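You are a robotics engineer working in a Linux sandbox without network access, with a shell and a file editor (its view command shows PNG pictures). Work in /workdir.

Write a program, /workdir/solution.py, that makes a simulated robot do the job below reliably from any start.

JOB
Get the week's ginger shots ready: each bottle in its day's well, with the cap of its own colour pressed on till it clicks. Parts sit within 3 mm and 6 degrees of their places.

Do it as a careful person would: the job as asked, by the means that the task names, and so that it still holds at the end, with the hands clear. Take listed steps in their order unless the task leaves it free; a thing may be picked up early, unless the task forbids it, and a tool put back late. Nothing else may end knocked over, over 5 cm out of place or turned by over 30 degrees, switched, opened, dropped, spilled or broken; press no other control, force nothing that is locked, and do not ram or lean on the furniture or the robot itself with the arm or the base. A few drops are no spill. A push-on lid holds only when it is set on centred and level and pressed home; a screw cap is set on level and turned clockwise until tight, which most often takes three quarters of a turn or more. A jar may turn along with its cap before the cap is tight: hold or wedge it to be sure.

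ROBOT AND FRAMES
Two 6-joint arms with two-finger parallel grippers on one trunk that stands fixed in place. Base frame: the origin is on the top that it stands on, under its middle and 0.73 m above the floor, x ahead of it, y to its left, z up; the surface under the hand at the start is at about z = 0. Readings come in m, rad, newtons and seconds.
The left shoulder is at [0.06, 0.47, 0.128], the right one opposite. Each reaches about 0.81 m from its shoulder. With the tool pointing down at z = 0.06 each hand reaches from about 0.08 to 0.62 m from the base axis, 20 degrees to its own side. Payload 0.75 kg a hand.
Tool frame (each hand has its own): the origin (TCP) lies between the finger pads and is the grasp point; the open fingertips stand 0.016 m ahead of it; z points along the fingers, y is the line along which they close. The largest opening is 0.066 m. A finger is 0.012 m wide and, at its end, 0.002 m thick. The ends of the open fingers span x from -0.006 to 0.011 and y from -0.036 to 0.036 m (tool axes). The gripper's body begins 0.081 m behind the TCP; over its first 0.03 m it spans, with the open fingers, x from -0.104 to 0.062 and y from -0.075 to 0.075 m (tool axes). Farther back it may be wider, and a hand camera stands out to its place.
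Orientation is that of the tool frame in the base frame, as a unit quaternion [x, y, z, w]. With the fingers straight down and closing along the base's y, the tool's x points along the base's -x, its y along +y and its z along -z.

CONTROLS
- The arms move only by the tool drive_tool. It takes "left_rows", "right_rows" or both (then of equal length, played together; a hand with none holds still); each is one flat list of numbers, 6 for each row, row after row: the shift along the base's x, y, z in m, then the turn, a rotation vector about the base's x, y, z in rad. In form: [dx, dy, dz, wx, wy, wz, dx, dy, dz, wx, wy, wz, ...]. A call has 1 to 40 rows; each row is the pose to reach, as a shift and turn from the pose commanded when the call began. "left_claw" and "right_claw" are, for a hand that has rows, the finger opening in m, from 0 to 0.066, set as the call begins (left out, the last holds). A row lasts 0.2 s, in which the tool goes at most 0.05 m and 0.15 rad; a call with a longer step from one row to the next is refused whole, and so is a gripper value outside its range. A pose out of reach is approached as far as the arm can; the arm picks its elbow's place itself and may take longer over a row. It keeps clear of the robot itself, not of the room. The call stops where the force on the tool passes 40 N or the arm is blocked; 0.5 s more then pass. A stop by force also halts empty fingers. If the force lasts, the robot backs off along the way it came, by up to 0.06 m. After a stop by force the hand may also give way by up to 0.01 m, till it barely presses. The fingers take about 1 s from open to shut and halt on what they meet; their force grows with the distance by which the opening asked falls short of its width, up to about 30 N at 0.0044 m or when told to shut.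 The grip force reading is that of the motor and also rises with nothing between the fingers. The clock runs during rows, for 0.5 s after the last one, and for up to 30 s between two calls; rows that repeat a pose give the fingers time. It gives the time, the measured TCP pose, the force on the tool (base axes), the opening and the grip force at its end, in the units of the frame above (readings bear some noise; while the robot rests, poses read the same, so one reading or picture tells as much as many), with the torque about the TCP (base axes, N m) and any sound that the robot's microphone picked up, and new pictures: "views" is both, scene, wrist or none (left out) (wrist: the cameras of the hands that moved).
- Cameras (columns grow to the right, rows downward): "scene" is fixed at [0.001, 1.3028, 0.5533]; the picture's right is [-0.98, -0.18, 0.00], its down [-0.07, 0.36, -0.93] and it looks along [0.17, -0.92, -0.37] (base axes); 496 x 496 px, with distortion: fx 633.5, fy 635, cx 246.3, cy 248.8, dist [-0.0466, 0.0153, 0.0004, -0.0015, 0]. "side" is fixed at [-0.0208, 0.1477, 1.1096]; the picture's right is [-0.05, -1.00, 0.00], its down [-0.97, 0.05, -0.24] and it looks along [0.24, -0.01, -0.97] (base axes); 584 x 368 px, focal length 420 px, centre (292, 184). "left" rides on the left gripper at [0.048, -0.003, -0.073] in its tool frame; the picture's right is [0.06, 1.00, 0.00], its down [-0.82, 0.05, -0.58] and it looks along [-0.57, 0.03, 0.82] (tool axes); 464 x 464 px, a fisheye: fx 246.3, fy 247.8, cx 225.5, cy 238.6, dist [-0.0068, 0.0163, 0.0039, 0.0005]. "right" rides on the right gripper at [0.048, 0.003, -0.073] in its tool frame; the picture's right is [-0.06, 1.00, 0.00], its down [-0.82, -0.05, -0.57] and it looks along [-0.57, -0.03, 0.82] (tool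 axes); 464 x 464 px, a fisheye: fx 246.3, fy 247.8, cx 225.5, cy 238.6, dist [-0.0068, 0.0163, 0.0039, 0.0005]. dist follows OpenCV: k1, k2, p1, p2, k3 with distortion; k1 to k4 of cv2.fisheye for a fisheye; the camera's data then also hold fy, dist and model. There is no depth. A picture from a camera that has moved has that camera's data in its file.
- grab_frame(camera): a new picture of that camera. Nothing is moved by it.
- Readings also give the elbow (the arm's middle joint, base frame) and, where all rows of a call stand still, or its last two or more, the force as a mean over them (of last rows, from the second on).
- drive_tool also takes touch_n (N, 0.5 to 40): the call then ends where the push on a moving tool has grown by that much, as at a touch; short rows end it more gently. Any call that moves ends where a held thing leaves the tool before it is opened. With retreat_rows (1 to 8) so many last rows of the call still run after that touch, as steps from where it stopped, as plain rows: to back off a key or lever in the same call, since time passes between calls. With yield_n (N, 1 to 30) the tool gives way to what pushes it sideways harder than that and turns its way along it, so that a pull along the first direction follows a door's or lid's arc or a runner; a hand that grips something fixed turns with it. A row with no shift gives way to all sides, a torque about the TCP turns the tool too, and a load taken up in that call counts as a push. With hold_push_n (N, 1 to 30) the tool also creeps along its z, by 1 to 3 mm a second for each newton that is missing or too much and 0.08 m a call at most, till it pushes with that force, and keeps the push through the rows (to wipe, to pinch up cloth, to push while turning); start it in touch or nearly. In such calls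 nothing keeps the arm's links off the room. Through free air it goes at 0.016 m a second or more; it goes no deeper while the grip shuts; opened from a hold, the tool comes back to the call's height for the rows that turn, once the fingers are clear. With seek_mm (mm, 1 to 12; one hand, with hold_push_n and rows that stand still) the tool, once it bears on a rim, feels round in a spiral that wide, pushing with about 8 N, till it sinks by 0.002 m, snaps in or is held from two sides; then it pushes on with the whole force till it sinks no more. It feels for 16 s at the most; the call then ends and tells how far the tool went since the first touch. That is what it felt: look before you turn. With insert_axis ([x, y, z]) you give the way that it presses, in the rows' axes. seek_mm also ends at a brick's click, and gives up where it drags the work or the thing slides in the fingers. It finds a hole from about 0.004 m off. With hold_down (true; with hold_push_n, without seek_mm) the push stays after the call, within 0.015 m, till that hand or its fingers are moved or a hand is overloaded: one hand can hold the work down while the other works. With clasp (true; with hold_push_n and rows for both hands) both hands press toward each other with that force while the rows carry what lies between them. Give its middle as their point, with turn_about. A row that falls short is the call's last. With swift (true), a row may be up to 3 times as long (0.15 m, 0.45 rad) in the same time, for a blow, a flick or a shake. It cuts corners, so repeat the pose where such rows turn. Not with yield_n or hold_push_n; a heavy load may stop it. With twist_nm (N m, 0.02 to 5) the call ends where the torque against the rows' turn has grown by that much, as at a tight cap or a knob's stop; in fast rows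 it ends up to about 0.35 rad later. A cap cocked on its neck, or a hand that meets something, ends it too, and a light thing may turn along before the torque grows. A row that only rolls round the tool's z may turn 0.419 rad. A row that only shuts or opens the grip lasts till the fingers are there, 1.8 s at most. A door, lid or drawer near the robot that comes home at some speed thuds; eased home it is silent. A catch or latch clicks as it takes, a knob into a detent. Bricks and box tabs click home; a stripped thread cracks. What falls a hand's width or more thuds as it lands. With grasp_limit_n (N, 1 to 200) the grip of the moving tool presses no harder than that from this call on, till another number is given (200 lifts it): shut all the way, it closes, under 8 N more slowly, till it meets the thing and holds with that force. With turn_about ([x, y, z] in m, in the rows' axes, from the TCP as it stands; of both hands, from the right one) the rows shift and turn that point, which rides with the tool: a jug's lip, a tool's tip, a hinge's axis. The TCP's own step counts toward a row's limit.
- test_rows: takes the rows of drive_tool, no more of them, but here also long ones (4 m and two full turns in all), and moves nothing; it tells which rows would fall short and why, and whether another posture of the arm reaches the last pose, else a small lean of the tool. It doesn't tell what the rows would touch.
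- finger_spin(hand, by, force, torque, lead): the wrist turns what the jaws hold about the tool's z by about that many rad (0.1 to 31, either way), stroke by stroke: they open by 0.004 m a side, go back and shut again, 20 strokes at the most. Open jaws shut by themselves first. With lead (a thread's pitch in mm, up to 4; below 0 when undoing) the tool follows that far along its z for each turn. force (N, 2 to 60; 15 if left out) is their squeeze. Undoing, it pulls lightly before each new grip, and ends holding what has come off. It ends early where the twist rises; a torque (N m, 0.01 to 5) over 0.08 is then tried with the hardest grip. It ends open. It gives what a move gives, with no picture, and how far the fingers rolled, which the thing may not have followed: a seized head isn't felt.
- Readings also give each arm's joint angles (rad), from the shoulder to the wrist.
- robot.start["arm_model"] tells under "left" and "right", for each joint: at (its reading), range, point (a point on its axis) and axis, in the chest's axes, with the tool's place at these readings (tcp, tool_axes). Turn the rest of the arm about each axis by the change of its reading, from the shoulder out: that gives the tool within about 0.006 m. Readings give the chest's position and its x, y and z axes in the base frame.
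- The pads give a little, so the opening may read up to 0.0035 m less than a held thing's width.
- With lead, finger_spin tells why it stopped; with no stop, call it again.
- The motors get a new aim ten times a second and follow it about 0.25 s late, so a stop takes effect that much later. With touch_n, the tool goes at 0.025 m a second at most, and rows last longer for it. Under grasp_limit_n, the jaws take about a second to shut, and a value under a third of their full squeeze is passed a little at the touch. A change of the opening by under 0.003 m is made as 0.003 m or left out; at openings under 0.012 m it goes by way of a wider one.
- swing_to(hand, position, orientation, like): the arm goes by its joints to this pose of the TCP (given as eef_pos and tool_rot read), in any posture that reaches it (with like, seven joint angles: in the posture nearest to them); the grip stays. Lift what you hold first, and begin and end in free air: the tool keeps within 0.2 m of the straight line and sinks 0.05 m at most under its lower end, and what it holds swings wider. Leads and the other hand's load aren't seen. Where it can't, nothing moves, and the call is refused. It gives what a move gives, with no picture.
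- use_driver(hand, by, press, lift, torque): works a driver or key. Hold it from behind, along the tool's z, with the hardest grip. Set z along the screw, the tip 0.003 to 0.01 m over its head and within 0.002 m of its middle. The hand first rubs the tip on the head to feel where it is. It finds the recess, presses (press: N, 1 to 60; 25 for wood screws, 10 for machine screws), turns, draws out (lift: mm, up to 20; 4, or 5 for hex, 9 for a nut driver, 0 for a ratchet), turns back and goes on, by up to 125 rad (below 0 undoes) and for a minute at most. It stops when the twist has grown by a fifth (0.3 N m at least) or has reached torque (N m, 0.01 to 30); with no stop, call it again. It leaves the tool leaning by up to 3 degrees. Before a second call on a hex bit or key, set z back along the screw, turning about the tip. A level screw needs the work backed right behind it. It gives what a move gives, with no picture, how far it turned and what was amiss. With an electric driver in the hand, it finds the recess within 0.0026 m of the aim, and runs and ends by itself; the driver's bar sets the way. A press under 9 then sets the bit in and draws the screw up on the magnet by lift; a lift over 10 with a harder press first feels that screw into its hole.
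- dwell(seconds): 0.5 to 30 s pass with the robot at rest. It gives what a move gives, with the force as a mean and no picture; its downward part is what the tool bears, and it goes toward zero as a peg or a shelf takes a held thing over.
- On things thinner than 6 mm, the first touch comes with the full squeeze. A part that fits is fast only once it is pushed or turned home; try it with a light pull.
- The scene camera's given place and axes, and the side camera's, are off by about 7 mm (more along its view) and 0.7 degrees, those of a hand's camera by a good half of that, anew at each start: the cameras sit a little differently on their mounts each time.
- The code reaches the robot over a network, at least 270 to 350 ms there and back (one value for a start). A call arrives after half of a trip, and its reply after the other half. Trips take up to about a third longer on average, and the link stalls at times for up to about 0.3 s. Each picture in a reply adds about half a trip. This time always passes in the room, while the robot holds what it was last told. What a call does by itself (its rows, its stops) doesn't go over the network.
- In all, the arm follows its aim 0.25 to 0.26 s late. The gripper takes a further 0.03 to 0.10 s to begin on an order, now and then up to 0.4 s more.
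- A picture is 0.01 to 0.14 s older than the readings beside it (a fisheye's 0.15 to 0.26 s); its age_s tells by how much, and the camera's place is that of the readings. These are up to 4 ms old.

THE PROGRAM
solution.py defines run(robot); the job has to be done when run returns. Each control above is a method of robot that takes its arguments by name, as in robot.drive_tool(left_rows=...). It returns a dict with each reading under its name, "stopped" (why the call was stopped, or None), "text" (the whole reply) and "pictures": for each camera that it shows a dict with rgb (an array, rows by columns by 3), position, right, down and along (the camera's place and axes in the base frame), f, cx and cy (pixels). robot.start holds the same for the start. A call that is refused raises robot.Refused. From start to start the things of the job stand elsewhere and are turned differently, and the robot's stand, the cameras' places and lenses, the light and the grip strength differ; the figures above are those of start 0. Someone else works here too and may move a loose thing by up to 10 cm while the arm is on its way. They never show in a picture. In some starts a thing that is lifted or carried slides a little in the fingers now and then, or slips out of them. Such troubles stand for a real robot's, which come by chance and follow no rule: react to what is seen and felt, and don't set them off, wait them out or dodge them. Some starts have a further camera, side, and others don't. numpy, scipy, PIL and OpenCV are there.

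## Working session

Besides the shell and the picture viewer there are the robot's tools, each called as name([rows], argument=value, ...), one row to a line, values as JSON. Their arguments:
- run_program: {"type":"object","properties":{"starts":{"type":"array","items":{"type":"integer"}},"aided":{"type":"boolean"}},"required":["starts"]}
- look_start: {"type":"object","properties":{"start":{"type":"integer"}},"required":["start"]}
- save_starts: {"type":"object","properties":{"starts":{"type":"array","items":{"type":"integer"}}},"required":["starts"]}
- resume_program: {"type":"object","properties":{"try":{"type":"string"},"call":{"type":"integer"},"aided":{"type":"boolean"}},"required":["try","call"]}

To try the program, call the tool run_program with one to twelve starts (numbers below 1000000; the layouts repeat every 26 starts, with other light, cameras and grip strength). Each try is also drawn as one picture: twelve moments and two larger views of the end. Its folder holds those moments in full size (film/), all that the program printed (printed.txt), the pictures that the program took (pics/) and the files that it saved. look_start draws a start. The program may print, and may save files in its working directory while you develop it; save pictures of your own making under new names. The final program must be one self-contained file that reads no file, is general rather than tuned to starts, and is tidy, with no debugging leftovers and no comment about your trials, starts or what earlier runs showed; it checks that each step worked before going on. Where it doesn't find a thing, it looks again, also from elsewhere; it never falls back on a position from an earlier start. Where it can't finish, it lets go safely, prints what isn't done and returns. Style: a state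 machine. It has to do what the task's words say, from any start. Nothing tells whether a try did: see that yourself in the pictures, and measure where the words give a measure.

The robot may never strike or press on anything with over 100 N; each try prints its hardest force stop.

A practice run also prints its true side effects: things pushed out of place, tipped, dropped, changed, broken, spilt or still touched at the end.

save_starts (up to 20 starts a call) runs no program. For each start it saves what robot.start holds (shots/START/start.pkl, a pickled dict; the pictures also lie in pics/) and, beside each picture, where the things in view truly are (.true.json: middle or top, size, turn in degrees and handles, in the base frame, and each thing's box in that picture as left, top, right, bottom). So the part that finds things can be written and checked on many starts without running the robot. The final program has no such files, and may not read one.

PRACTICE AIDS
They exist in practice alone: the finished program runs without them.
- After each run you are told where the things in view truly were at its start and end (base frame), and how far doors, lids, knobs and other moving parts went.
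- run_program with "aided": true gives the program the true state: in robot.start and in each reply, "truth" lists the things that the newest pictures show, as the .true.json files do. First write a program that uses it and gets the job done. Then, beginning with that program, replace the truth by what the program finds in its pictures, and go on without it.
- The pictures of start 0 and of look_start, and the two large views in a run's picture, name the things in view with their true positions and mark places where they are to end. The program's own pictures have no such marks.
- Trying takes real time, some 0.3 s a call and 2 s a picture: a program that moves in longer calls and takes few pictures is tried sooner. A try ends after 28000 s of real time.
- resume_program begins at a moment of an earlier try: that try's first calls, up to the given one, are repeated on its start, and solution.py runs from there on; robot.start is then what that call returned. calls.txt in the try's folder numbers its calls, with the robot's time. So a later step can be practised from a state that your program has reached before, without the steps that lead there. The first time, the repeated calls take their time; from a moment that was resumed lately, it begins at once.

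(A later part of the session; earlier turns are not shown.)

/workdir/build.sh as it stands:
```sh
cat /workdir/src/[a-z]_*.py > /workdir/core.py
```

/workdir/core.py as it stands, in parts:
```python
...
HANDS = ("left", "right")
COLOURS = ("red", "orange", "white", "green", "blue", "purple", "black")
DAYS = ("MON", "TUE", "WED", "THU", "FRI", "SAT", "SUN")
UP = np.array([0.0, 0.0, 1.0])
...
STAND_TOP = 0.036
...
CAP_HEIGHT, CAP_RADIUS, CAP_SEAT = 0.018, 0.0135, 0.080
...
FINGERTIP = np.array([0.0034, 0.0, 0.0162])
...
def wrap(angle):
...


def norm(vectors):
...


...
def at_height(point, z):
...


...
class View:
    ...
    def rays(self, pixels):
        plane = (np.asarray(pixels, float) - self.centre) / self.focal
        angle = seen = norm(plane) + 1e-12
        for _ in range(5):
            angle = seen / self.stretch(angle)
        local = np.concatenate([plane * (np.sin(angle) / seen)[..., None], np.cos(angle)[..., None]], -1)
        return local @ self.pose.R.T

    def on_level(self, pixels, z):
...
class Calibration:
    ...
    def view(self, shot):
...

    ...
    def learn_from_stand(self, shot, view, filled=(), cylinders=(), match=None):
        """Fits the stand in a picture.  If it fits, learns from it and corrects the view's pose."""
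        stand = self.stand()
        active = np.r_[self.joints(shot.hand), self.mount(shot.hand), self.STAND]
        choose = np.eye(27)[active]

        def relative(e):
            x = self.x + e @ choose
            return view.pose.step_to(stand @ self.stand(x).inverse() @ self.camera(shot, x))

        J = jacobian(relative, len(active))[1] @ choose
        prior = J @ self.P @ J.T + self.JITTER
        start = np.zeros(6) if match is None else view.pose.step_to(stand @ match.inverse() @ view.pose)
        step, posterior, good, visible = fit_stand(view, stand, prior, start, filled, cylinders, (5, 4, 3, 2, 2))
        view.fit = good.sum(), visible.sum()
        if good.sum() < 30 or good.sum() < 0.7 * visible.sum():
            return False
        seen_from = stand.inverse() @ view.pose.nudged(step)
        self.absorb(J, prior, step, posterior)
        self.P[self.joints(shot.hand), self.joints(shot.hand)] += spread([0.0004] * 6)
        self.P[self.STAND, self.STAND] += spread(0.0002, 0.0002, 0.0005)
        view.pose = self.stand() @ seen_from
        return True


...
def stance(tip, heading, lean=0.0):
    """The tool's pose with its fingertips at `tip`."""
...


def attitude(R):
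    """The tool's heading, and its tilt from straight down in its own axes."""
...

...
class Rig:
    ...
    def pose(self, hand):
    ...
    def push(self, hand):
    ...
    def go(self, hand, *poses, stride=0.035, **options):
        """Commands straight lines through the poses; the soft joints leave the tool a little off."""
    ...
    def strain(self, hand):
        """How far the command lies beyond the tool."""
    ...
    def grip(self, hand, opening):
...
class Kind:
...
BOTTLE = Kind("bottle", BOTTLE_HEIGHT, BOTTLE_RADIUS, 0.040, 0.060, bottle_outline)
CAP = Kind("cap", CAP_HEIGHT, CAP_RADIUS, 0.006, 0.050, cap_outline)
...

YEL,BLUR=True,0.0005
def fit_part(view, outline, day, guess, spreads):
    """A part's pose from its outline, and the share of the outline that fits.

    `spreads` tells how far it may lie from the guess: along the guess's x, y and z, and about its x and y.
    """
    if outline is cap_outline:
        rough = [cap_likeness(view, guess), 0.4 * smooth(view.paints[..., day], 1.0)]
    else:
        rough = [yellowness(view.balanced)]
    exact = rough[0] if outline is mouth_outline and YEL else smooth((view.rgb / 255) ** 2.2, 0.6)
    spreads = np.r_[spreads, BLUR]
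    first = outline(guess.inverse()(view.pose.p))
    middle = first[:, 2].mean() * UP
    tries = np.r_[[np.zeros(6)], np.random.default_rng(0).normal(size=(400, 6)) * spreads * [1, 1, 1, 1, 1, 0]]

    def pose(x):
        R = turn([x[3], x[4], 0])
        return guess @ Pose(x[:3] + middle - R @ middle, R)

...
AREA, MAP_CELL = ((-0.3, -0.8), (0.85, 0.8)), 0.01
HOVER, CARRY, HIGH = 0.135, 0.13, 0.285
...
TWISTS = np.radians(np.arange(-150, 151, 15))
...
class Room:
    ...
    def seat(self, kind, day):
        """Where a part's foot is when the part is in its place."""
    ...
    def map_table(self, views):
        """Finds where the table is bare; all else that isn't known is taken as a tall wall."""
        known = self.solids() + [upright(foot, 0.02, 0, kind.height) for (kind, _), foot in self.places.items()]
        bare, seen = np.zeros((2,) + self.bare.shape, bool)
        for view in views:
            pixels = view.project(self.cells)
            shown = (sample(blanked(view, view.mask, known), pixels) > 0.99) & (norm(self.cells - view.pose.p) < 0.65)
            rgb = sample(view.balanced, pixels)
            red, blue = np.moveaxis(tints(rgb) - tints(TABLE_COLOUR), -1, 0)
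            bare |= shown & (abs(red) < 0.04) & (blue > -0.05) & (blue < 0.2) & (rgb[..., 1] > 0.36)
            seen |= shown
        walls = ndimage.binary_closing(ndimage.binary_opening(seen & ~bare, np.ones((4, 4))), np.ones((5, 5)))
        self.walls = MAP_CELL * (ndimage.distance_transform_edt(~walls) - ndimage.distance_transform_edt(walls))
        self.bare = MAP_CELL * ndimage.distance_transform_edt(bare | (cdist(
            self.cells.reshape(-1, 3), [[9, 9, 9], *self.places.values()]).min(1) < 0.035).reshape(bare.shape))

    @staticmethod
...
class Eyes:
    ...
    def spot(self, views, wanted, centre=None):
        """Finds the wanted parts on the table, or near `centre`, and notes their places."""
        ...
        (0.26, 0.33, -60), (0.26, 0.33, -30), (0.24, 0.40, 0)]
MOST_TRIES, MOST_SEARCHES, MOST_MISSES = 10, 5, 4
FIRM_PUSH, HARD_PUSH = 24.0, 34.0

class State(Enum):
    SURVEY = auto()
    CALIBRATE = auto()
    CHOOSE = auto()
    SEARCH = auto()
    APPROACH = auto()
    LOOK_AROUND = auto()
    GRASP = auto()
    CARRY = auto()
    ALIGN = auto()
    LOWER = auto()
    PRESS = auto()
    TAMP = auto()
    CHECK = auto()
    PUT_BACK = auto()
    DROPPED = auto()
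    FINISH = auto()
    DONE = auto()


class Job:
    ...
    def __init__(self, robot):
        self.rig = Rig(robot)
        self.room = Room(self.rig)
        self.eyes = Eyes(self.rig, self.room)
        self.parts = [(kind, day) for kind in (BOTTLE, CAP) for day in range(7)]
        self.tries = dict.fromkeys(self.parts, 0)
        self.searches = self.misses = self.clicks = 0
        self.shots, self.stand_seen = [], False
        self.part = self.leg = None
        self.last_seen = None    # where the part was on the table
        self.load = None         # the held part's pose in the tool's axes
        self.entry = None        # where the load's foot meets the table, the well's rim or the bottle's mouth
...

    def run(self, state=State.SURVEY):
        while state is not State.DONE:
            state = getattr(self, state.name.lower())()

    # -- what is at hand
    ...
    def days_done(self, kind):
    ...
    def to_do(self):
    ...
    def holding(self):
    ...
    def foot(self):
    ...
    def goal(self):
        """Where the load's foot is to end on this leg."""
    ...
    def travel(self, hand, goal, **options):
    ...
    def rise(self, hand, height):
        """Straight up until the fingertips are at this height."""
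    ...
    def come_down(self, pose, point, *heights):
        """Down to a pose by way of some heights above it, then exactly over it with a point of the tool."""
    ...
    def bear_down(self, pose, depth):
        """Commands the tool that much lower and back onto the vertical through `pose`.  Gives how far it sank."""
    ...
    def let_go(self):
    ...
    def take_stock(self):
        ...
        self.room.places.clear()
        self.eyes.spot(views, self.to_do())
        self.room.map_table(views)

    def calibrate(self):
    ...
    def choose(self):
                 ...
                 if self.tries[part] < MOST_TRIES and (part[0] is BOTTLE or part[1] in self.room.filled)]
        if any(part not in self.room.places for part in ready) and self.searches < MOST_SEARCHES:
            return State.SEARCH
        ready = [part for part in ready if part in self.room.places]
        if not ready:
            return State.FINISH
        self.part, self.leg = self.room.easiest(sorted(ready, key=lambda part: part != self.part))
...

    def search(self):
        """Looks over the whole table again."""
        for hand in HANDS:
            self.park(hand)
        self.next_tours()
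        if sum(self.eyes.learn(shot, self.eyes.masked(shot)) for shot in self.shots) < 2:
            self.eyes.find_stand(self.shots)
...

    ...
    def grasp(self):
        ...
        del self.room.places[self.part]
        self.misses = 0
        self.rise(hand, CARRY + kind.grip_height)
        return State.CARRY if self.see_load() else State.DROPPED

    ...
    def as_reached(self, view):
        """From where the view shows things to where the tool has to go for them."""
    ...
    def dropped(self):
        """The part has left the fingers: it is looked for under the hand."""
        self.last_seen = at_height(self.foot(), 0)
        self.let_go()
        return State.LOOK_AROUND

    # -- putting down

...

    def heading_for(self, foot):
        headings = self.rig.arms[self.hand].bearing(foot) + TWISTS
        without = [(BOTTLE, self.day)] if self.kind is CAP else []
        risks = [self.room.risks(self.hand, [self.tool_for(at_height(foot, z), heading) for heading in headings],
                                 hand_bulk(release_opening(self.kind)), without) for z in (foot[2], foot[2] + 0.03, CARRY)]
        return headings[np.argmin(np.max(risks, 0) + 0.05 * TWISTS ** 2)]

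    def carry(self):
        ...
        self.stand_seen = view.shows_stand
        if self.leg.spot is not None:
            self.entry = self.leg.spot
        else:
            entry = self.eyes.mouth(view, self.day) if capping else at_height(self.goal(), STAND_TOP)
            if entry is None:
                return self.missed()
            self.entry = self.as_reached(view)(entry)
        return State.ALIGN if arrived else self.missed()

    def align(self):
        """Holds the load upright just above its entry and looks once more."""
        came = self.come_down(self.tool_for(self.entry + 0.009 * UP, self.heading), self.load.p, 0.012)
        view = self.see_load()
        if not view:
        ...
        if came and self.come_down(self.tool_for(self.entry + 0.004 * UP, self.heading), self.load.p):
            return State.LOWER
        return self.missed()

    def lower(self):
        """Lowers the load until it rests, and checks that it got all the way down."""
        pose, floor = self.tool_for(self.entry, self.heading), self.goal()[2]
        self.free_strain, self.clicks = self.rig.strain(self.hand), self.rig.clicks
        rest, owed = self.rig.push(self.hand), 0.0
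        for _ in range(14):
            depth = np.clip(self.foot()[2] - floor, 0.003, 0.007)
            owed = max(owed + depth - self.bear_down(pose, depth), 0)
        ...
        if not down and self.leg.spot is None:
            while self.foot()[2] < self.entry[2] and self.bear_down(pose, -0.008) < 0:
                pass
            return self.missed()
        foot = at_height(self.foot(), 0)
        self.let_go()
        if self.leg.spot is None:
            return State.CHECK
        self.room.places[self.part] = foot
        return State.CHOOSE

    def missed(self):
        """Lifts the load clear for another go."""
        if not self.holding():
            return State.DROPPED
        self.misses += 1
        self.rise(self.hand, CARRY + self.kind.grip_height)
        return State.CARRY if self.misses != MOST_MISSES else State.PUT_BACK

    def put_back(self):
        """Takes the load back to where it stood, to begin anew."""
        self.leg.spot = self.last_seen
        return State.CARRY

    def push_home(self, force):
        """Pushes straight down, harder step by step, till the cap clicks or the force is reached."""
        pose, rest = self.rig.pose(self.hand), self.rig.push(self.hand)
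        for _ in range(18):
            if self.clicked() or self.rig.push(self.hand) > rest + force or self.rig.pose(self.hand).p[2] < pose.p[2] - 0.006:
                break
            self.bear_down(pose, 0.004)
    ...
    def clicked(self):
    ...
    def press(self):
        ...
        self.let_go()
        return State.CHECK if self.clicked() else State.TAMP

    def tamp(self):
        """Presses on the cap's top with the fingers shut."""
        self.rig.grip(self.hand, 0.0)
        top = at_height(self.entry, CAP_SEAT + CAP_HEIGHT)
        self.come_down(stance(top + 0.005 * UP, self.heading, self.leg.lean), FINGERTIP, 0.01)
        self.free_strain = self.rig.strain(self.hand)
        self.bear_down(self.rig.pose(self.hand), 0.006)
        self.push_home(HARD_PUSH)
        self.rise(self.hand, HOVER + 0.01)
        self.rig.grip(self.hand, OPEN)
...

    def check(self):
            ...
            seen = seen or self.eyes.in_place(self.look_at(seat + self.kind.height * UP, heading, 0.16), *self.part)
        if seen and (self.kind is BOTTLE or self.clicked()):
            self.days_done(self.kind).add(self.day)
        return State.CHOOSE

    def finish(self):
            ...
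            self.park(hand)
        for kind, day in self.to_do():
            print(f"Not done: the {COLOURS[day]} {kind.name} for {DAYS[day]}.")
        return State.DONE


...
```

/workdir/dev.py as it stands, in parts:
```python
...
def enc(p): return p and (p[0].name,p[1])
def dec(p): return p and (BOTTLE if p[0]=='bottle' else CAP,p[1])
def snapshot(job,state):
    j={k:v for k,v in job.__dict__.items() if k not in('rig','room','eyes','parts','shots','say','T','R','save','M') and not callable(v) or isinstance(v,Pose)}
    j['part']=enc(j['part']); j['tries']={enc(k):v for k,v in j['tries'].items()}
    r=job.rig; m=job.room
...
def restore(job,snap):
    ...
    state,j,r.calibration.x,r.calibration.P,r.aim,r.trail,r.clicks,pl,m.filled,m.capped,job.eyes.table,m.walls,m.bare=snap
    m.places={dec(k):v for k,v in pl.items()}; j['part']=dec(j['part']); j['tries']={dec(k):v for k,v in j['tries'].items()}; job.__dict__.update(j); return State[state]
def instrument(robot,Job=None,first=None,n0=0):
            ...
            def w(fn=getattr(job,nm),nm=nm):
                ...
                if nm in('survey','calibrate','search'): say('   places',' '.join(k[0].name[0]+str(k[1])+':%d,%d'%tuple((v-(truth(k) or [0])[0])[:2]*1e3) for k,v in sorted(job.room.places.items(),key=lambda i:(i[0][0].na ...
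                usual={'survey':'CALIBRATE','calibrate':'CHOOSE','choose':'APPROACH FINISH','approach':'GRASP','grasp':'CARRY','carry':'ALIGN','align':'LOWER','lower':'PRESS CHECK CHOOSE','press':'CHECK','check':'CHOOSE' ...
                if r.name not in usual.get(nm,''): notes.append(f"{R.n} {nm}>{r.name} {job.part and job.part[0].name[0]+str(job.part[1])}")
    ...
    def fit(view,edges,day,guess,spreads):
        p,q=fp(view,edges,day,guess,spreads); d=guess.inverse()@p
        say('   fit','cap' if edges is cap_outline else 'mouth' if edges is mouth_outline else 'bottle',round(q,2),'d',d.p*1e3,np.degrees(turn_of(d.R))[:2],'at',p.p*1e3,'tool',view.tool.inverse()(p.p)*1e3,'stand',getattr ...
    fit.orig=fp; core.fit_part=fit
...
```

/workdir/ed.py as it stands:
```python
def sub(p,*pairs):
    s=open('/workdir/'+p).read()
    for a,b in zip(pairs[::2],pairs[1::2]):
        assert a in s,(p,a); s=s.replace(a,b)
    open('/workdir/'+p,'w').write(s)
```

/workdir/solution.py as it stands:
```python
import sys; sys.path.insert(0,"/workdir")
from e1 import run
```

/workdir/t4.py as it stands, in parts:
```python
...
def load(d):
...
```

```bash
cd /workdir && cp -r src src_v2 && cat > /tmp/p1.py <<'EOF'
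from ed import sub
sub('src/d_shape.py',
'''YEL,BLUR=True,0.0005
def fit_part''','''def fit_part''',
'''    `spreads` tells how far it may lie from the guess: along the guess's x, y and z, and about its x and y.
''','''    `spreads` tells how far it may lie from the guess: along the guess's x, y and z, and about its x and y.
    A sixth unknown is how far the blur shifts all edges outward, in thousands of pixels.
''',
'''mouth_outline and YEL else''','''mouth_outline else''',
'''np.r_[spreads, BLUR]''','''np.r_[spreads, 0.0005]''')
sub('src/b_cal.py','''        view.fit = good.sum(), visible.sum()
''','')
sub('src/e_room.py','''        self.bare = MAP_CELL * ndimage.distance_transform_edt(bare | (cdist(
            self.cells.reshape(-1, 3), [[9, 9, 9], *self.places.values()]).min(1) < 0.035).reshape(bare.shape))
''','''        for foot in self.places.values():
            bare |= norm(self.cells - foot) < 0.035
        self.bare = MAP_CELL * ndimage.distance_transform_edt(bare)
''')
sub('src/g_job.py',
'''MOST_TRIES, MOST_SEARCHES, MOST_MISSES = 10, 5, 4
''','''MOST_TRIES, MOST_SEARCHES, MOST_MISSES, MOST_TAMPS, MOST_REFUSALS = 10, 8, 4, 3, 5
''',
'''    PUT_BACK = auto()
''','''    RETRY = auto()
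    PUT_BACK = auto()
    SET_DOWN = auto()
''',
'''        self.searches = self.misses = self.clicks = 0
        self.shots, self.stand_seen = [], False
        self.part = self.leg = None
''','''        self.shots, self.searches = [], 0
        self.missing = set()     # parts that are needed and whose places aren't known
        self.doubts = set()      # parts taken to be in their places without proof
        self.part = self.leg = None
        self.misses = []         # the headings at which putting the load down failed
        self.tamps = 0
        self.clicks = 0          # the clicks heard before the part was taken
        self.stand_seen = False
''',
'''        while state is not State.DONE:
            state = getattr(self, state.name.lower())()
''','''        refusals = 0
        while state is not State.DONE and refusals < MOST_REFUSALS:
            try:
                state = getattr(self, state.name.lower())()
            except self.rig.robot.Refused as refusal:
                print(f"A move was refused: {refusal}")
                refusals += 1
                state = State.PUT_BACK if self.load else State.CHOOSE if self.room.places else State.FINISH
        for kind, day in self.parts:
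            if day not in self.days_done(kind) or (kind, day) in self.doubts:
                verdict = "Not sure of" if (kind, day) in self.doubts else "Not done"
                print(f"{verdict}: the {COLOURS[day]} {kind.name} for {DAYS[day]}.")
''',
'''        self.eyes.spot(views, self.to_do())
        self.room.map_table(views)
''','''        for kind, day in self.eyes.spot(views, self.to_do() + list(self.doubts)):
            self.days_done(kind).discard(day)
            self.doubts.discard((kind, day))
        self.room.map_table(views)
''',
'''        if any(part not in self.room.places for part in ready) and self.searches < MOST_SEARCHES:
            return State.SEARCH
        ready = [part for part in ready if part in self.room.places]
        if not ready:
''','''        missed_before, self.missing = self.missing, set(ready) - set(self.room.places)
        ready = [part for part in ready if part not in self.missing]
        if self.missing - (missed_before if ready else set()) and self.searches < MOST_SEARCHES:
            return State.SEARCH
        if not ready:
''',
'''        """Looks over the whole table again."""
        for hand in HANDS:
''','''        """Looks over the whole table again."""
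        if self.searches >= MOST_SEARCHES:
            return State.CHOOSE
        for hand in HANDS:
''',
'''        self.misses = 0
        self.rise''','''        self.misses, self.tamps, self.clicks = [], 0, self.rig.clicks
        self.rise''',
'''        """The part has left the fingers: it is looked for under the hand."""
        self.last_seen = at_height(self.foot(), 0)
        self.let_go()
        return State.LOOK_AROUND
''','''        """The part has left the fingers: it is looked for under the hand."""
        self.last_seen = at_height(self.foot(), 0)
        self.let_go()
        over_its_place = norm((self.last_seen - self.room.seat(*self.part))[:2]) < 0.01
        return State.CHECK if over_its_place else State.LOOK_AROUND
''',
'''    def heading_for(self, foot):
''','''    def heading_for(self, foot):
        """The safest heading for leaving the load there, if possible not one that has failed."""
''',
'''        return headings[np.argmin(np.max(risks, 0) + 0.05 * TWISTS ** 2)]
''','''        failed = sum(abs(wrap(headings - miss)) < 0.6 for miss in self.misses)
        return headings[np.argmin(np.max(risks, 0) + 0.05 * TWISTS ** 2 + 0.4 * failed)]
''',
'''        if self.leg.spot is not None:
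            self.entry = self.leg.spot
        else:
            entry = self.eyes.mouth(view, self.day) if capping else at_height(self.goal(), STAND_TOP)
            if entry is None:
                return self.missed()
            self.entry = self.as_reached(view)(entry)
        return State.ALIGN if arrived else self.missed()
''','''        if self.leg.spot is not None:
            self.entry = self.leg.spot
        elif capping:
            mouth = self.eyes.mouth(view, self.day)
            if mouth is None:
                self.doubts.add((BOTTLE, self.day))
                return State.RETRY
            self.doubts.discard((BOTTLE, self.day))
            self.entry = self.as_reached(view)(mouth)
        else:
            self.entry = self.as_reached(view)(at_height(self.goal(), STAND_TOP))
        return State.ALIGN if arrived else State.RETRY
''',
'''            return State.LOWER
        return self.missed()
''','''            return State.LOWER
        return State.RETRY
''',
'''        self.free_strain, self.clicks = self.rig.strain(self.hand), self.rig.clicks
        rest, owed = self.rig.push(self.hand), 0.0
        for _ in range(14):
''','''        self.free_strain, rest, owed = self.rig.strain(self.hand), self.rig.push(self.hand), 0.0
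        for _ in range(int((self.foot()[2] - floor) / 0.007) + 10):
''',
'''            while self.foot()[2] < self.entry[2] and self.bear_down(pose, -0.008) < 0:
                pass
            return self.missed()
''','''            for _ in range(5):
                if self.foot()[2] < self.entry[2] - 0.003:
                    self.bear_down(pose, -0.008)
            return State.RETRY
''',
'''        self.room.places[self.part] = foot
        return State.CHOOSE

    def missed(self):
        """Lifts the load clear for another go."""
        if not self.holding():
            return State.DROPPED
        self.misses += 1
        self.rise(self.hand, CARRY + self.kind.grip_height)
        return State.CARRY if self.misses != MOST_MISSES else State.PUT_BACK
''','''        self.room.places[self.part] = foot
        return State.CHOOSE if len(self.misses) < MOST_MISSES else State.SEARCH

    def retry(self):
        """Lifts the load clear for another go."""
        if not self.holding():
            return State.DROPPED
        self.misses.append(self.heading)
        self.rise(self.hand, CARRY + self.kind.grip_height)
        return {MOST_MISSES: State.PUT_BACK, 2 * MOST_MISSES: State.SET_DOWN}.get(len(self.misses), State.CARRY)
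''',
'''        self.leg.spot = self.last_seen
        return State.CARRY
''','''        self.leg.spot = self.last_seen
        return State.CARRY

    def set_down(self):
        """Lowers the load straight down from where it is."""
        self.leg.spot = self.entry = at_height(self.foot(), 0)
        self.heading = attitude(self.rig.pose(self.hand).R)[0]
        return State.LOWER
''',
'''        return State.CHECK if self.clicked() else State.TAMP
''','''        return State.CHECK
''',
'''        self.rig.grip(self.hand, 0.0)
        top = at_height(self.entry, CAP_SEAT + CAP_HEIGHT)
        self.come_down(stance(top + 0.005 * UP, self.heading, self.leg.lean), FINGERTIP, 0.01)
        self.free_strain = self.rig.strain(self.hand)
        self.bear_down(self.rig.pose(self.hand), 0.006)
        self.push_home(HARD_PUSH)
''','''        self.tamps += 1
        top = at_height(self.entry, CAP_SEAT + CAP_HEIGHT)
        self.travel(self.hand, stance(at_height(top, HOVER), self.heading, self.leg.lean), claw=0.0)
        if self.come_down(stance(top + 0.007 * UP, self.heading, self.leg.lean), FINGERTIP, 0.01):
            self.free_strain = self.rig.strain(self.hand)
            self.bear_down(self.rig.pose(self.hand), 0.007)
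            self.push_home(HARD_PUSH)
''',
'''        if seen and (self.kind is BOTTLE or self.clicked()):
            self.days_done(self.kind).add(self.day)
        return State.CHOOSE
''','''        loose = self.kind is CAP and not self.clicked()
        if seen and loose and self.tamps < MOST_TAMPS:
            return State.TAMP
        self.days_done(self.kind).add(self.day)
        if loose or not seen:
            self.doubts.add(self.part)
        return State.CHOOSE if seen else State.SEARCH
''',
'''        for kind, day in self.to_do():
            print(f"Not done: the {COLOURS[day]} {kind.name} for {DAYS[day]}.")
        return State.DONE
''','''        return State.DONE
''')
sub('dev.py',"j['tries']={enc(k):v for k,v in j['tries'].items()}","j['tries']={enc(k):v for k,v in j['tries'].items()}; j['missing']={enc(k) for k in j['missing']}; j['doubts']={enc(k) for k in j['doubts']}",
"job.__dict__.update(j)","j['missing']={dec(k) for k in j.get('missing',())}; j['doubts']={dec(k) for k in j.get('doubts',())}; j['misses']=j['misses'] or []; job.__dict__.update(j)",
"'dropped':'LOOK_AROUND'}","'dropped':'LOOK_AROUND','retry':'CARRY'}")
EOF
python /tmp/p1.py 2>&1 || PYTHONPATH=. python /tmp/p1.py; sh build.sh; python -c "import core"; grep -n "missed()" core.py; grep -c "stand False" runs/013*/log.txt; grep -A3 ">> CARRY" runs/013*/log.txt | grep -c "stand False"; python - <<'EOF'
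import glob,re
for f in sorted(glob.glob('/workdir/runs/013*/log.txt')):
    st=None;c={}
    for l in open(f):
        if l.startswith('>>'): w=l.split(); st=(w[1],w[3] if len(w)>3 else '')
        if l.startswith('   fit') and 'stand False' in l: c[st]=c.get(st,0)+1
    print(f[-22:],c)
EOF
```

```text
runs/013_start11/log.txt:27
runs/013_start17/log.txt:35
runs/013_start24/log.txt:34
runs/013_start3/log.txt:32
7
ns/013_start11/log.txt {('GRASP', 'bottle'): 13, ('GRASP', 'cap'): 8, ('ALIGN', 'bottle'): 6}
ns/013_start17/log.txt {('GRASP', 'bottle'): 15, ('GRASP', 'cap'): 11, ('CARRY', 'bottle'): 4, ('ALIGN', 'bottle'): 5}
ns/013_start24/log.txt {('GRASP', 'bottle'): 18, ('ALIGN', 'bottle'): 6, ('GRASP', 'cap'): 6, ('CARRY', 'bottle'): 4}
uns/013_start3/log.txt {('GRASP', 'cap'): 9, ('GRASP', 'bottle'): 15, ('ALIGN', 'bottle'): 6, ('CARRY', 'cap'): 1, ('ALIGN', 'cap'): 1}
```

```bash
cd /workdir && cat > /tmp/p2.py <<'EOF'
from ed import sub
sub('src/g_job.py',
'''        top = at_height(self.entry, CAP_SEAT + CAP_HEIGHT)
''','''        top = self.room.seat(*self.part) + CAP_HEIGHT * UP
''')
EOF
PYTHONPATH=. python /tmp/p2.py; sh build.sh; cp core.py solution.py; python -m pyflakes solution.py 2>&1 | head
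```

```text
python3.13: No module named pyflakes
```

run_program(starts=[100,101])

```text
start 100: the program ran to its end; ended at 1302 s after 732 calls; force stops 1, the hardest at 41 N; side effects: none; picture: runs/015_start100/film.png
truly, at the start (base frame, m): marble shot stand middle [0.258, -0.049, 0.018], turned -89.0 degrees; red shot bottle middle [0.123, 0.288, 0.041], turned -119.0 degrees; orange shot bottle middle [0.359, 0.184, 0.041], turned -167.0 degrees; white shot bottle middle [0.394, 0.007, 0.041], turned 96.0 degrees; green shot bottle middle [0.25, 0.247, 0.041], turned 121.0 degrees; blue shot bottle middle [0.146, -0.01, 0.041], turned -73.0 degrees; purple shot bottle middle [0.369, 0.099, 0.041], turned -152.0 degrees; black shot bottle middle [0.137, 0.165, 0.041], turned 59.0 degrees; red bottle cap middle [0.227, -0.265, 0.009], turned -70.0 degrees; orange bottle cap middle [0.325, -0.277, 0.009], turned 120.0 degrees; white bottle cap middle [0.435, -0.064, 0.009], turned 165.0 degrees; green bottle cap middle [0.031, -0.221, 0.009], turned -109.0 degrees; blue bottle cap middle [0.242, -0.352, 0.009], turned -113.0 degrees; purple bottle cap middle [0.368, -0.524, 0.009], turned 96.0 degrees; black bottle cap middle [0.269, -0.41, 0.009], turned -59.0 degrees; leaflet middle [0.598, -0.114, 0.133], turned -91.0 degrees
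truly, at the end (base frame, m): marble shot stand middle [0.258, -0.049, 0.018], turned -89.0 degrees; red shot bottle middle [0.267, 0.095, 0.053], turned -108.0 degrees; orange shot bottle middle [0.266, 0.047, 0.053], turned 172.0 degrees; white shot bottle middle [0.269, 0.0, 0.053], turned 85.0 degrees; green shot bottle middle [0.268, -0.049, 0.053], turned 102.0 degrees; blue shot bottle middle [0.328, -0.062, 0.017], turned -7.0 degrees; purple shot bottle middle [0.27, -0.144, 0.053], turned -117.0 degrees; black shot bottle middle [0.272, -0.193, 0.053], turned 99.0 degrees; red bottle cap middle [0.267, 0.095, 0.089], turned -35.0 degrees; orange bottle cap middle [0.266, 0.047, 0.089], turned 138.0 degrees; white bottle cap middle [0.269, 0.0, 0.089], turned -161.0 degrees; green bottle cap middle [0.268, -0.049, 0.089], turned -142.0 degrees; blue bottle cap middle [0.323, -0.098, 0.017], turned -7.0 degrees; purple bottle cap middle [0.27, -0.144, 0.089], turned 178.0 degrees; black bottle cap middle [0.272, -0.193, 0.089], turned -22.0 degrees; lid middle [0.64, -0.58, 0.107], turned -78.0 degrees
Not done: the blue cap for FRI.

start 101: the program ran to its end; ended at 997 s after 573 calls; force stops 0; side effects: none; picture: runs/015_start101/film.png
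truly, at the start (base frame, m): marble shot stand middle [0.145, 0.115, 0.018], turned -102.0 degrees; red shot bottle middle [0.308, 0.419, 0.041], turned -153.0 degrees; orange shot bottle middle [0.407, 0.145, 0.041], turned -106.0 degrees; white shot bottle middle [0.293, 0.491, 0.041], turned -69.0 degrees; green shot bottle middle [0.147, 0.356, 0.041], turned -105.0 degrees; blue shot bottle middle [0.375, 0.353, 0.041], turned 25.0 degrees; purple shot bottle middle [0.215, 0.391, 0.041], turned -55.0 degrees; black shot bottle middle [0.334, 0.014, 0.041], turned -174.0 degrees; red bottle cap middle [0.289, -0.384, 0.009], turned 79.0 degrees; orange bottle cap middle [0.281, -0.157, 0.009], turned -114.0 degrees; white bottle cap middle [0.258, 0.128, 0.009], turned 31.0 degrees; green bottle cap middle [0.444, 0.036, 0.009], turned -164.0 degrees; blue bottle cap middle [0.278, -0.298, 0.009], turned 163.0 degrees; purple bottle cap middle [0.292, -0.211, 0.009], turned 67.0 degrees; black bottle cap middle [0.35, -0.137, 0.009], turned -68.0 degrees; leaflet middle [0.601, 0.002, 0.133], turned -96.0 degrees
truly, at the end (base frame, m): marble shot stand middle [0.145, 0.115, 0.018], turned -102.0 degrees; red shot bottle middle [0.185, 0.253, 0.053], turned 175.0 degrees; orange shot bottle middle [0.175, 0.206, 0.053], turned -143.0 degrees; white shot bottle middle [0.166, 0.159, 0.053], turned -158.0 degrees; green shot bottle middle [0.156, 0.112, 0.053], turned -157.0 degrees; blue shot bottle middle [0.146, 0.066, 0.053], turned -33.0 degrees; purple shot bottle middle [0.136, 0.018, 0.053], turned -103.0 degrees; black shot bottle middle [0.127, -0.028, 0.053], turned 163.0 degrees; red bottle cap middle [0.185, 0.253, 0.089], turned 116.0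 degrees; orange bottle cap middle [0.175, 0.206, 0.089], turned -115.0 degrees; white bottle cap middle [0.166, 0.159, 0.089], turned 20.0 degrees; green bottle cap middle [0.156, 0.112, 0.089], turned 157.0 degrees; blue bottle cap middle [0.146, 0.066, 0.089], turned -156.0 degrees; purple bottle cap middle [0.136, 0.018, 0.089], turned 83.0 degrees; black bottle cap middle [0.127, -0.028, 0.089], turned -37.0 degrees; lid middle [0.64, -0.48, 0.107], turned -78.0 degrees
```

View /workdir/runs/015_start100/film.png

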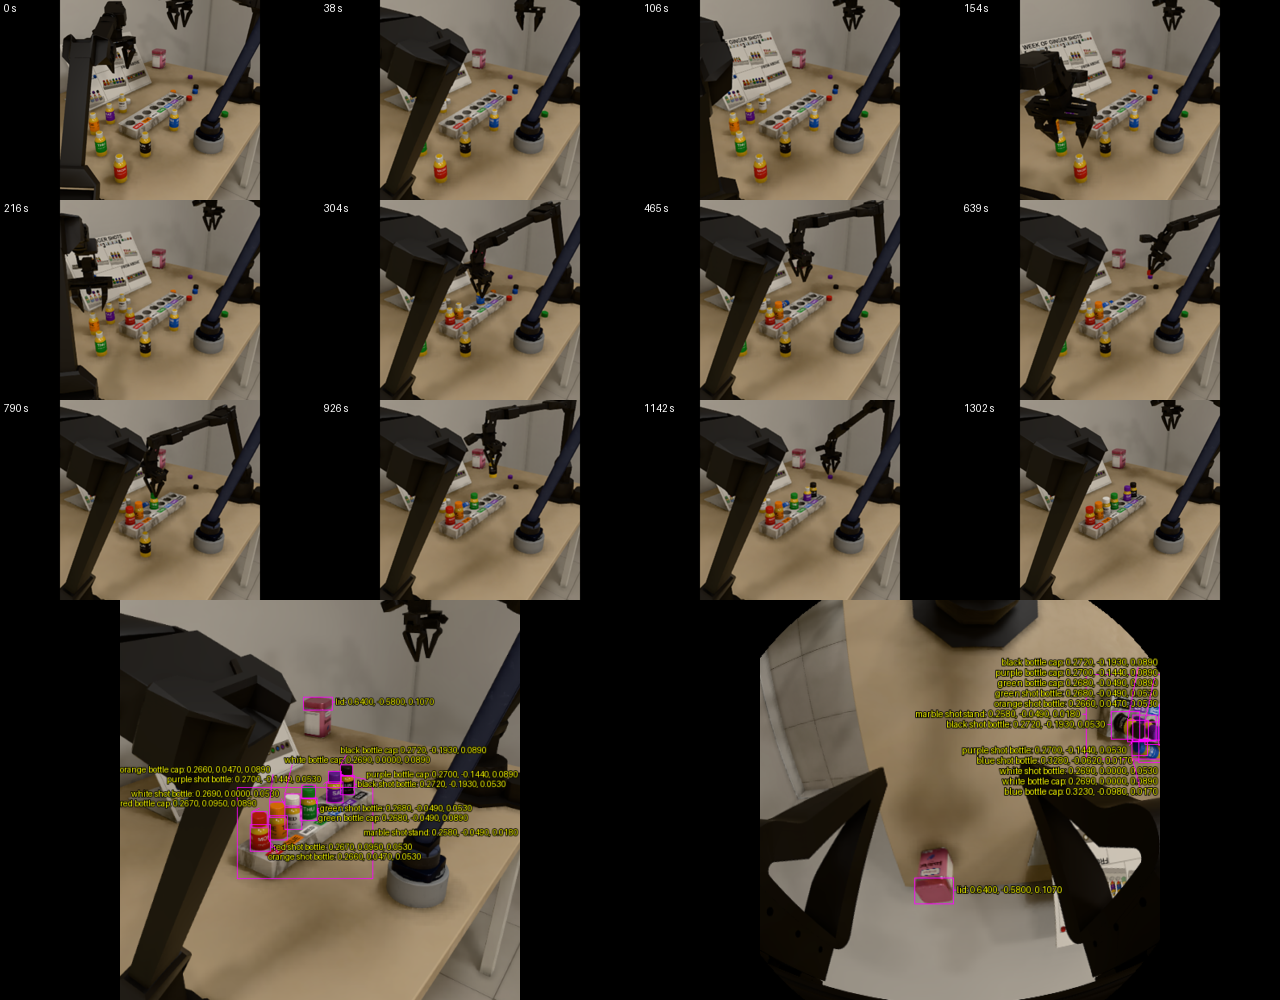

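```bash
cd /workdir/runs/015_start100; ls; ls pics | wc -l; wc -l calls.txt; grep -n -i -E "snap|click|stop|thud" calls.txt | cut -c1-220 | head -20; sed -n 500,502p calls.txt | cut -c1-300
```

```text
calls.txt
film
film.png
pics
printed.txt
solution.py
312
732 calls.txt
500 910.0 s drive_tool
501 911.3 s drive_tool
502 912.5 s drive_tool
```

```bash
cd /workdir/runs/015_start100; ls pics | sed -n 1,6p; awk '$2>440 && $2<640' calls.txt | awk '{printf "%s:%s ",$1,$2}' | cut -c1-1500; echo; ls pics/*.png | xargs -n1 basename | tr '\n' ' ' | cut -c700-1500; cat pics/$(ls pics | grep json | sed -n 60p) | cut -c1-600
```

```text
000_left.json
000_left.png
000_right.json
000_right.png
000_scene.json
000_scene.png
237:440.7 238:442.0 239:443.3 240:444.4 241:446.1 242:447.5 243:449.1 244:450.5 245:451.8 246:453.1 247:454.4 248:455.6 249:456.9 250:458.6 251:460.5 252:461.8 253:463.7 254:464.7 255:466.6 256:467.7 257:471.8 258:472.9 259:478.1 260:480.3 261:481.4 262:485.4 263:488.7 264:489.8 265:492.0 266:493.1 267:495.9 268:497.0 269:499.3 270:500.4 271:502.6 272:503.7 273:505.9 274:507.0 275:509.2 276:510.3 277:512.4 278:515.9 279:516.9 280:519.2 281:520.3 282:523.2 283:524.2 284:526.6 285:527.7 286:529.9 287:531.1 288:533.4 289:534.5 290:536.7 291:537.8 292:539.9 293:546.4 294:547.5 295:549.4 296:551.4 297:552.7 298:554.0 299:555.2 300:556.5 301:557.6 302:560.2 303:565.5 304:567.8 305:568.9 306:570.7 307:571.8 308:573.8 309:575.9 310:577.4 311:578.6 312:579.9 313:581.0 314:582.7 315:584.3 316:586.7 317:588.6 318:589.7 319:591.6 320:593.8 321:595.0 322:596.3 323:597.6 324:598.8 325:600.5 326:602.0 327:603.2 328:604.6 329:605.9 330:607.1 331:608.4 332:610.7 333:612.5 334:614.5 335:615.6 336:621.9 337:623.0 338:625.2 339:627.3 340:628.6 341:629.7 342:631.3 343:632.6 344:633.9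 345:635.7 346:638.2 347:639.3 

g 219_right.png 237_right.png 239_right.png 249_right.png 252_right.png 254_right.png 258_right.png 269_right.png 271_right.png 279_right.png 293_right.png 296_right.png 298_right.png 301_right.png 304_left.png 307_left.png 309_left.png 311_left.png 313_left.png 315_left.png 317_left.png 321_right.png 323_right.png 325_right.png 327_right.png 329_right.png 331_right.png 333_right.png 337_right.png 344_right.png 348_right.png 350_right.png 357_right.png 362_right.png 368_right.png 380_right.png 382_right.png 386_right.png 392_right.png 395_right.png 398_right.png 420_right.png 423_left.png 427_left.png 432_left.png 434_left.png 439_left.png 454_left.png 457_right.png 462_right.png 467_right.png 469_right.png 475_right.png 496_right.png 498_right.png 502_right.png 506_right.png 510_right.png 
{"position": [0.149, -0.4124, 0.2241], "right": [-0.4424, 0.8962, 0.0337], "down": [0.7437, 0.3455, 0.5723], "along": [0.5013, 0.2782, -0.8194], "f": 246.3, "cx": 225.5, "cy": 238.6, "fy": 247.8, "dist": [-0.0068, 0.0163, 0.0039, 0.0005], "model": "fisheye", "age_s": 0.173}
```

```bash
cd /workdir; cat > pm.py <<'EOF'
import sys,glob,cv2,numpy as np,json
d=sys.argv[1]; ims=[]
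for n in sys.argv[2:]:
    f=glob.glob(f'runs/{d}/pics/{int(n):03d}_*.png')[0]; im=cv2.imread(f)[20:400,42:422]
    p=json.load(open(f[:-3]+'json'))['position']
    cv2.putText(im,f"{n} {p}",(5,15),0,0.45,(0,255,255),1); ims.append(im)
while len(ims)%3: ims.append(ims[0]*0)
cv2.imwrite('v/a.png',np.vstack([np.hstack(ims[i:i+3]) for i in range(0,len(ims),3)]))
EOF
python pm.py 015_start100 258 269 271 279 293 296 298 301 325
```

```text
(no output)
```

View /workdir/v/a.png

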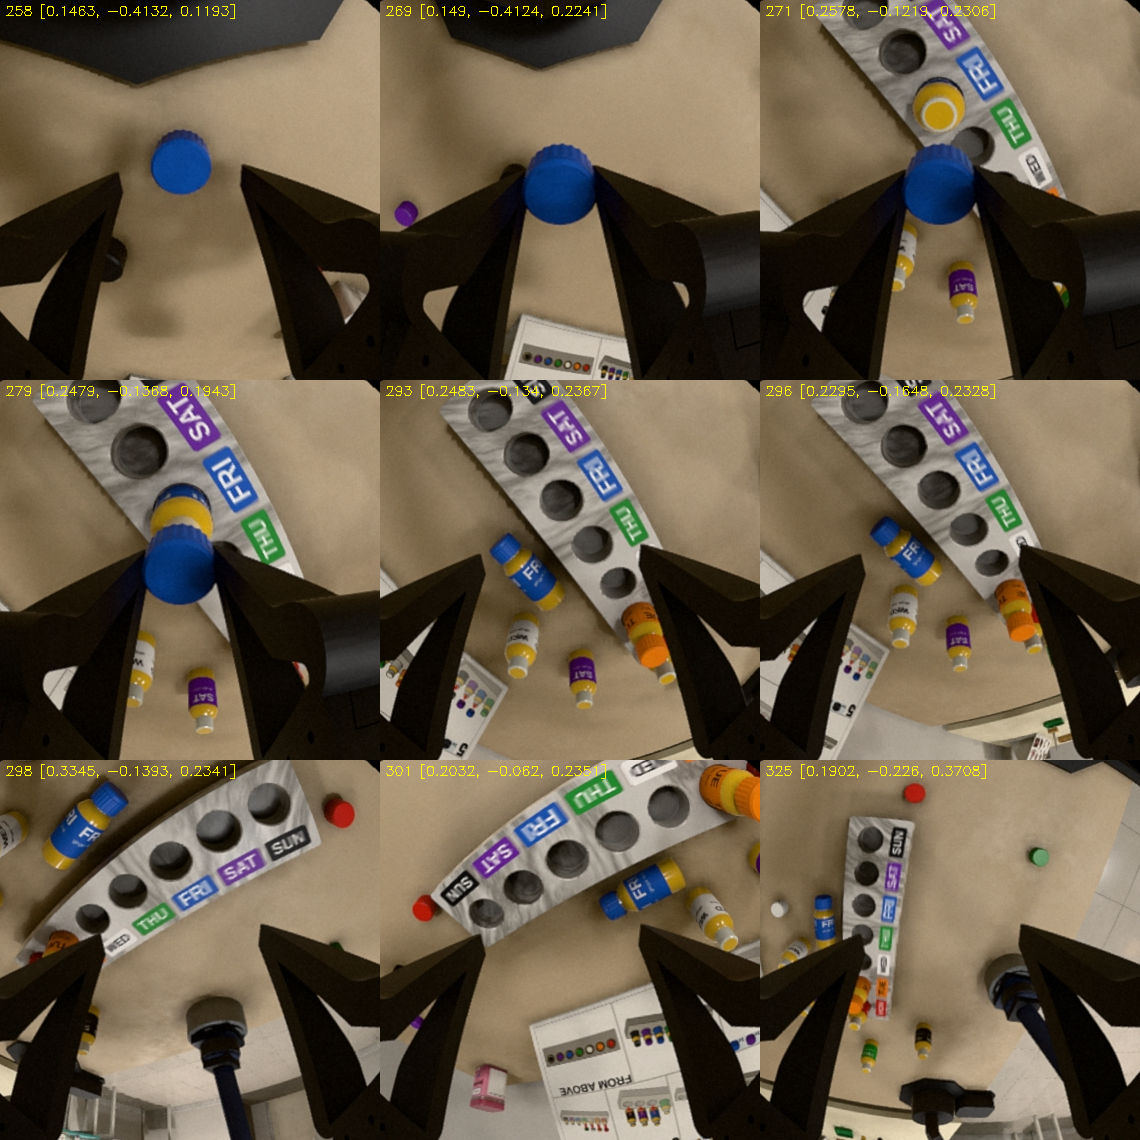

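```bash
cd /workdir; printf 'import sys; sys.path.insert(0,"/workdir")\nfrom dev import run\n' > solution.py
```

```text
(no output)
```

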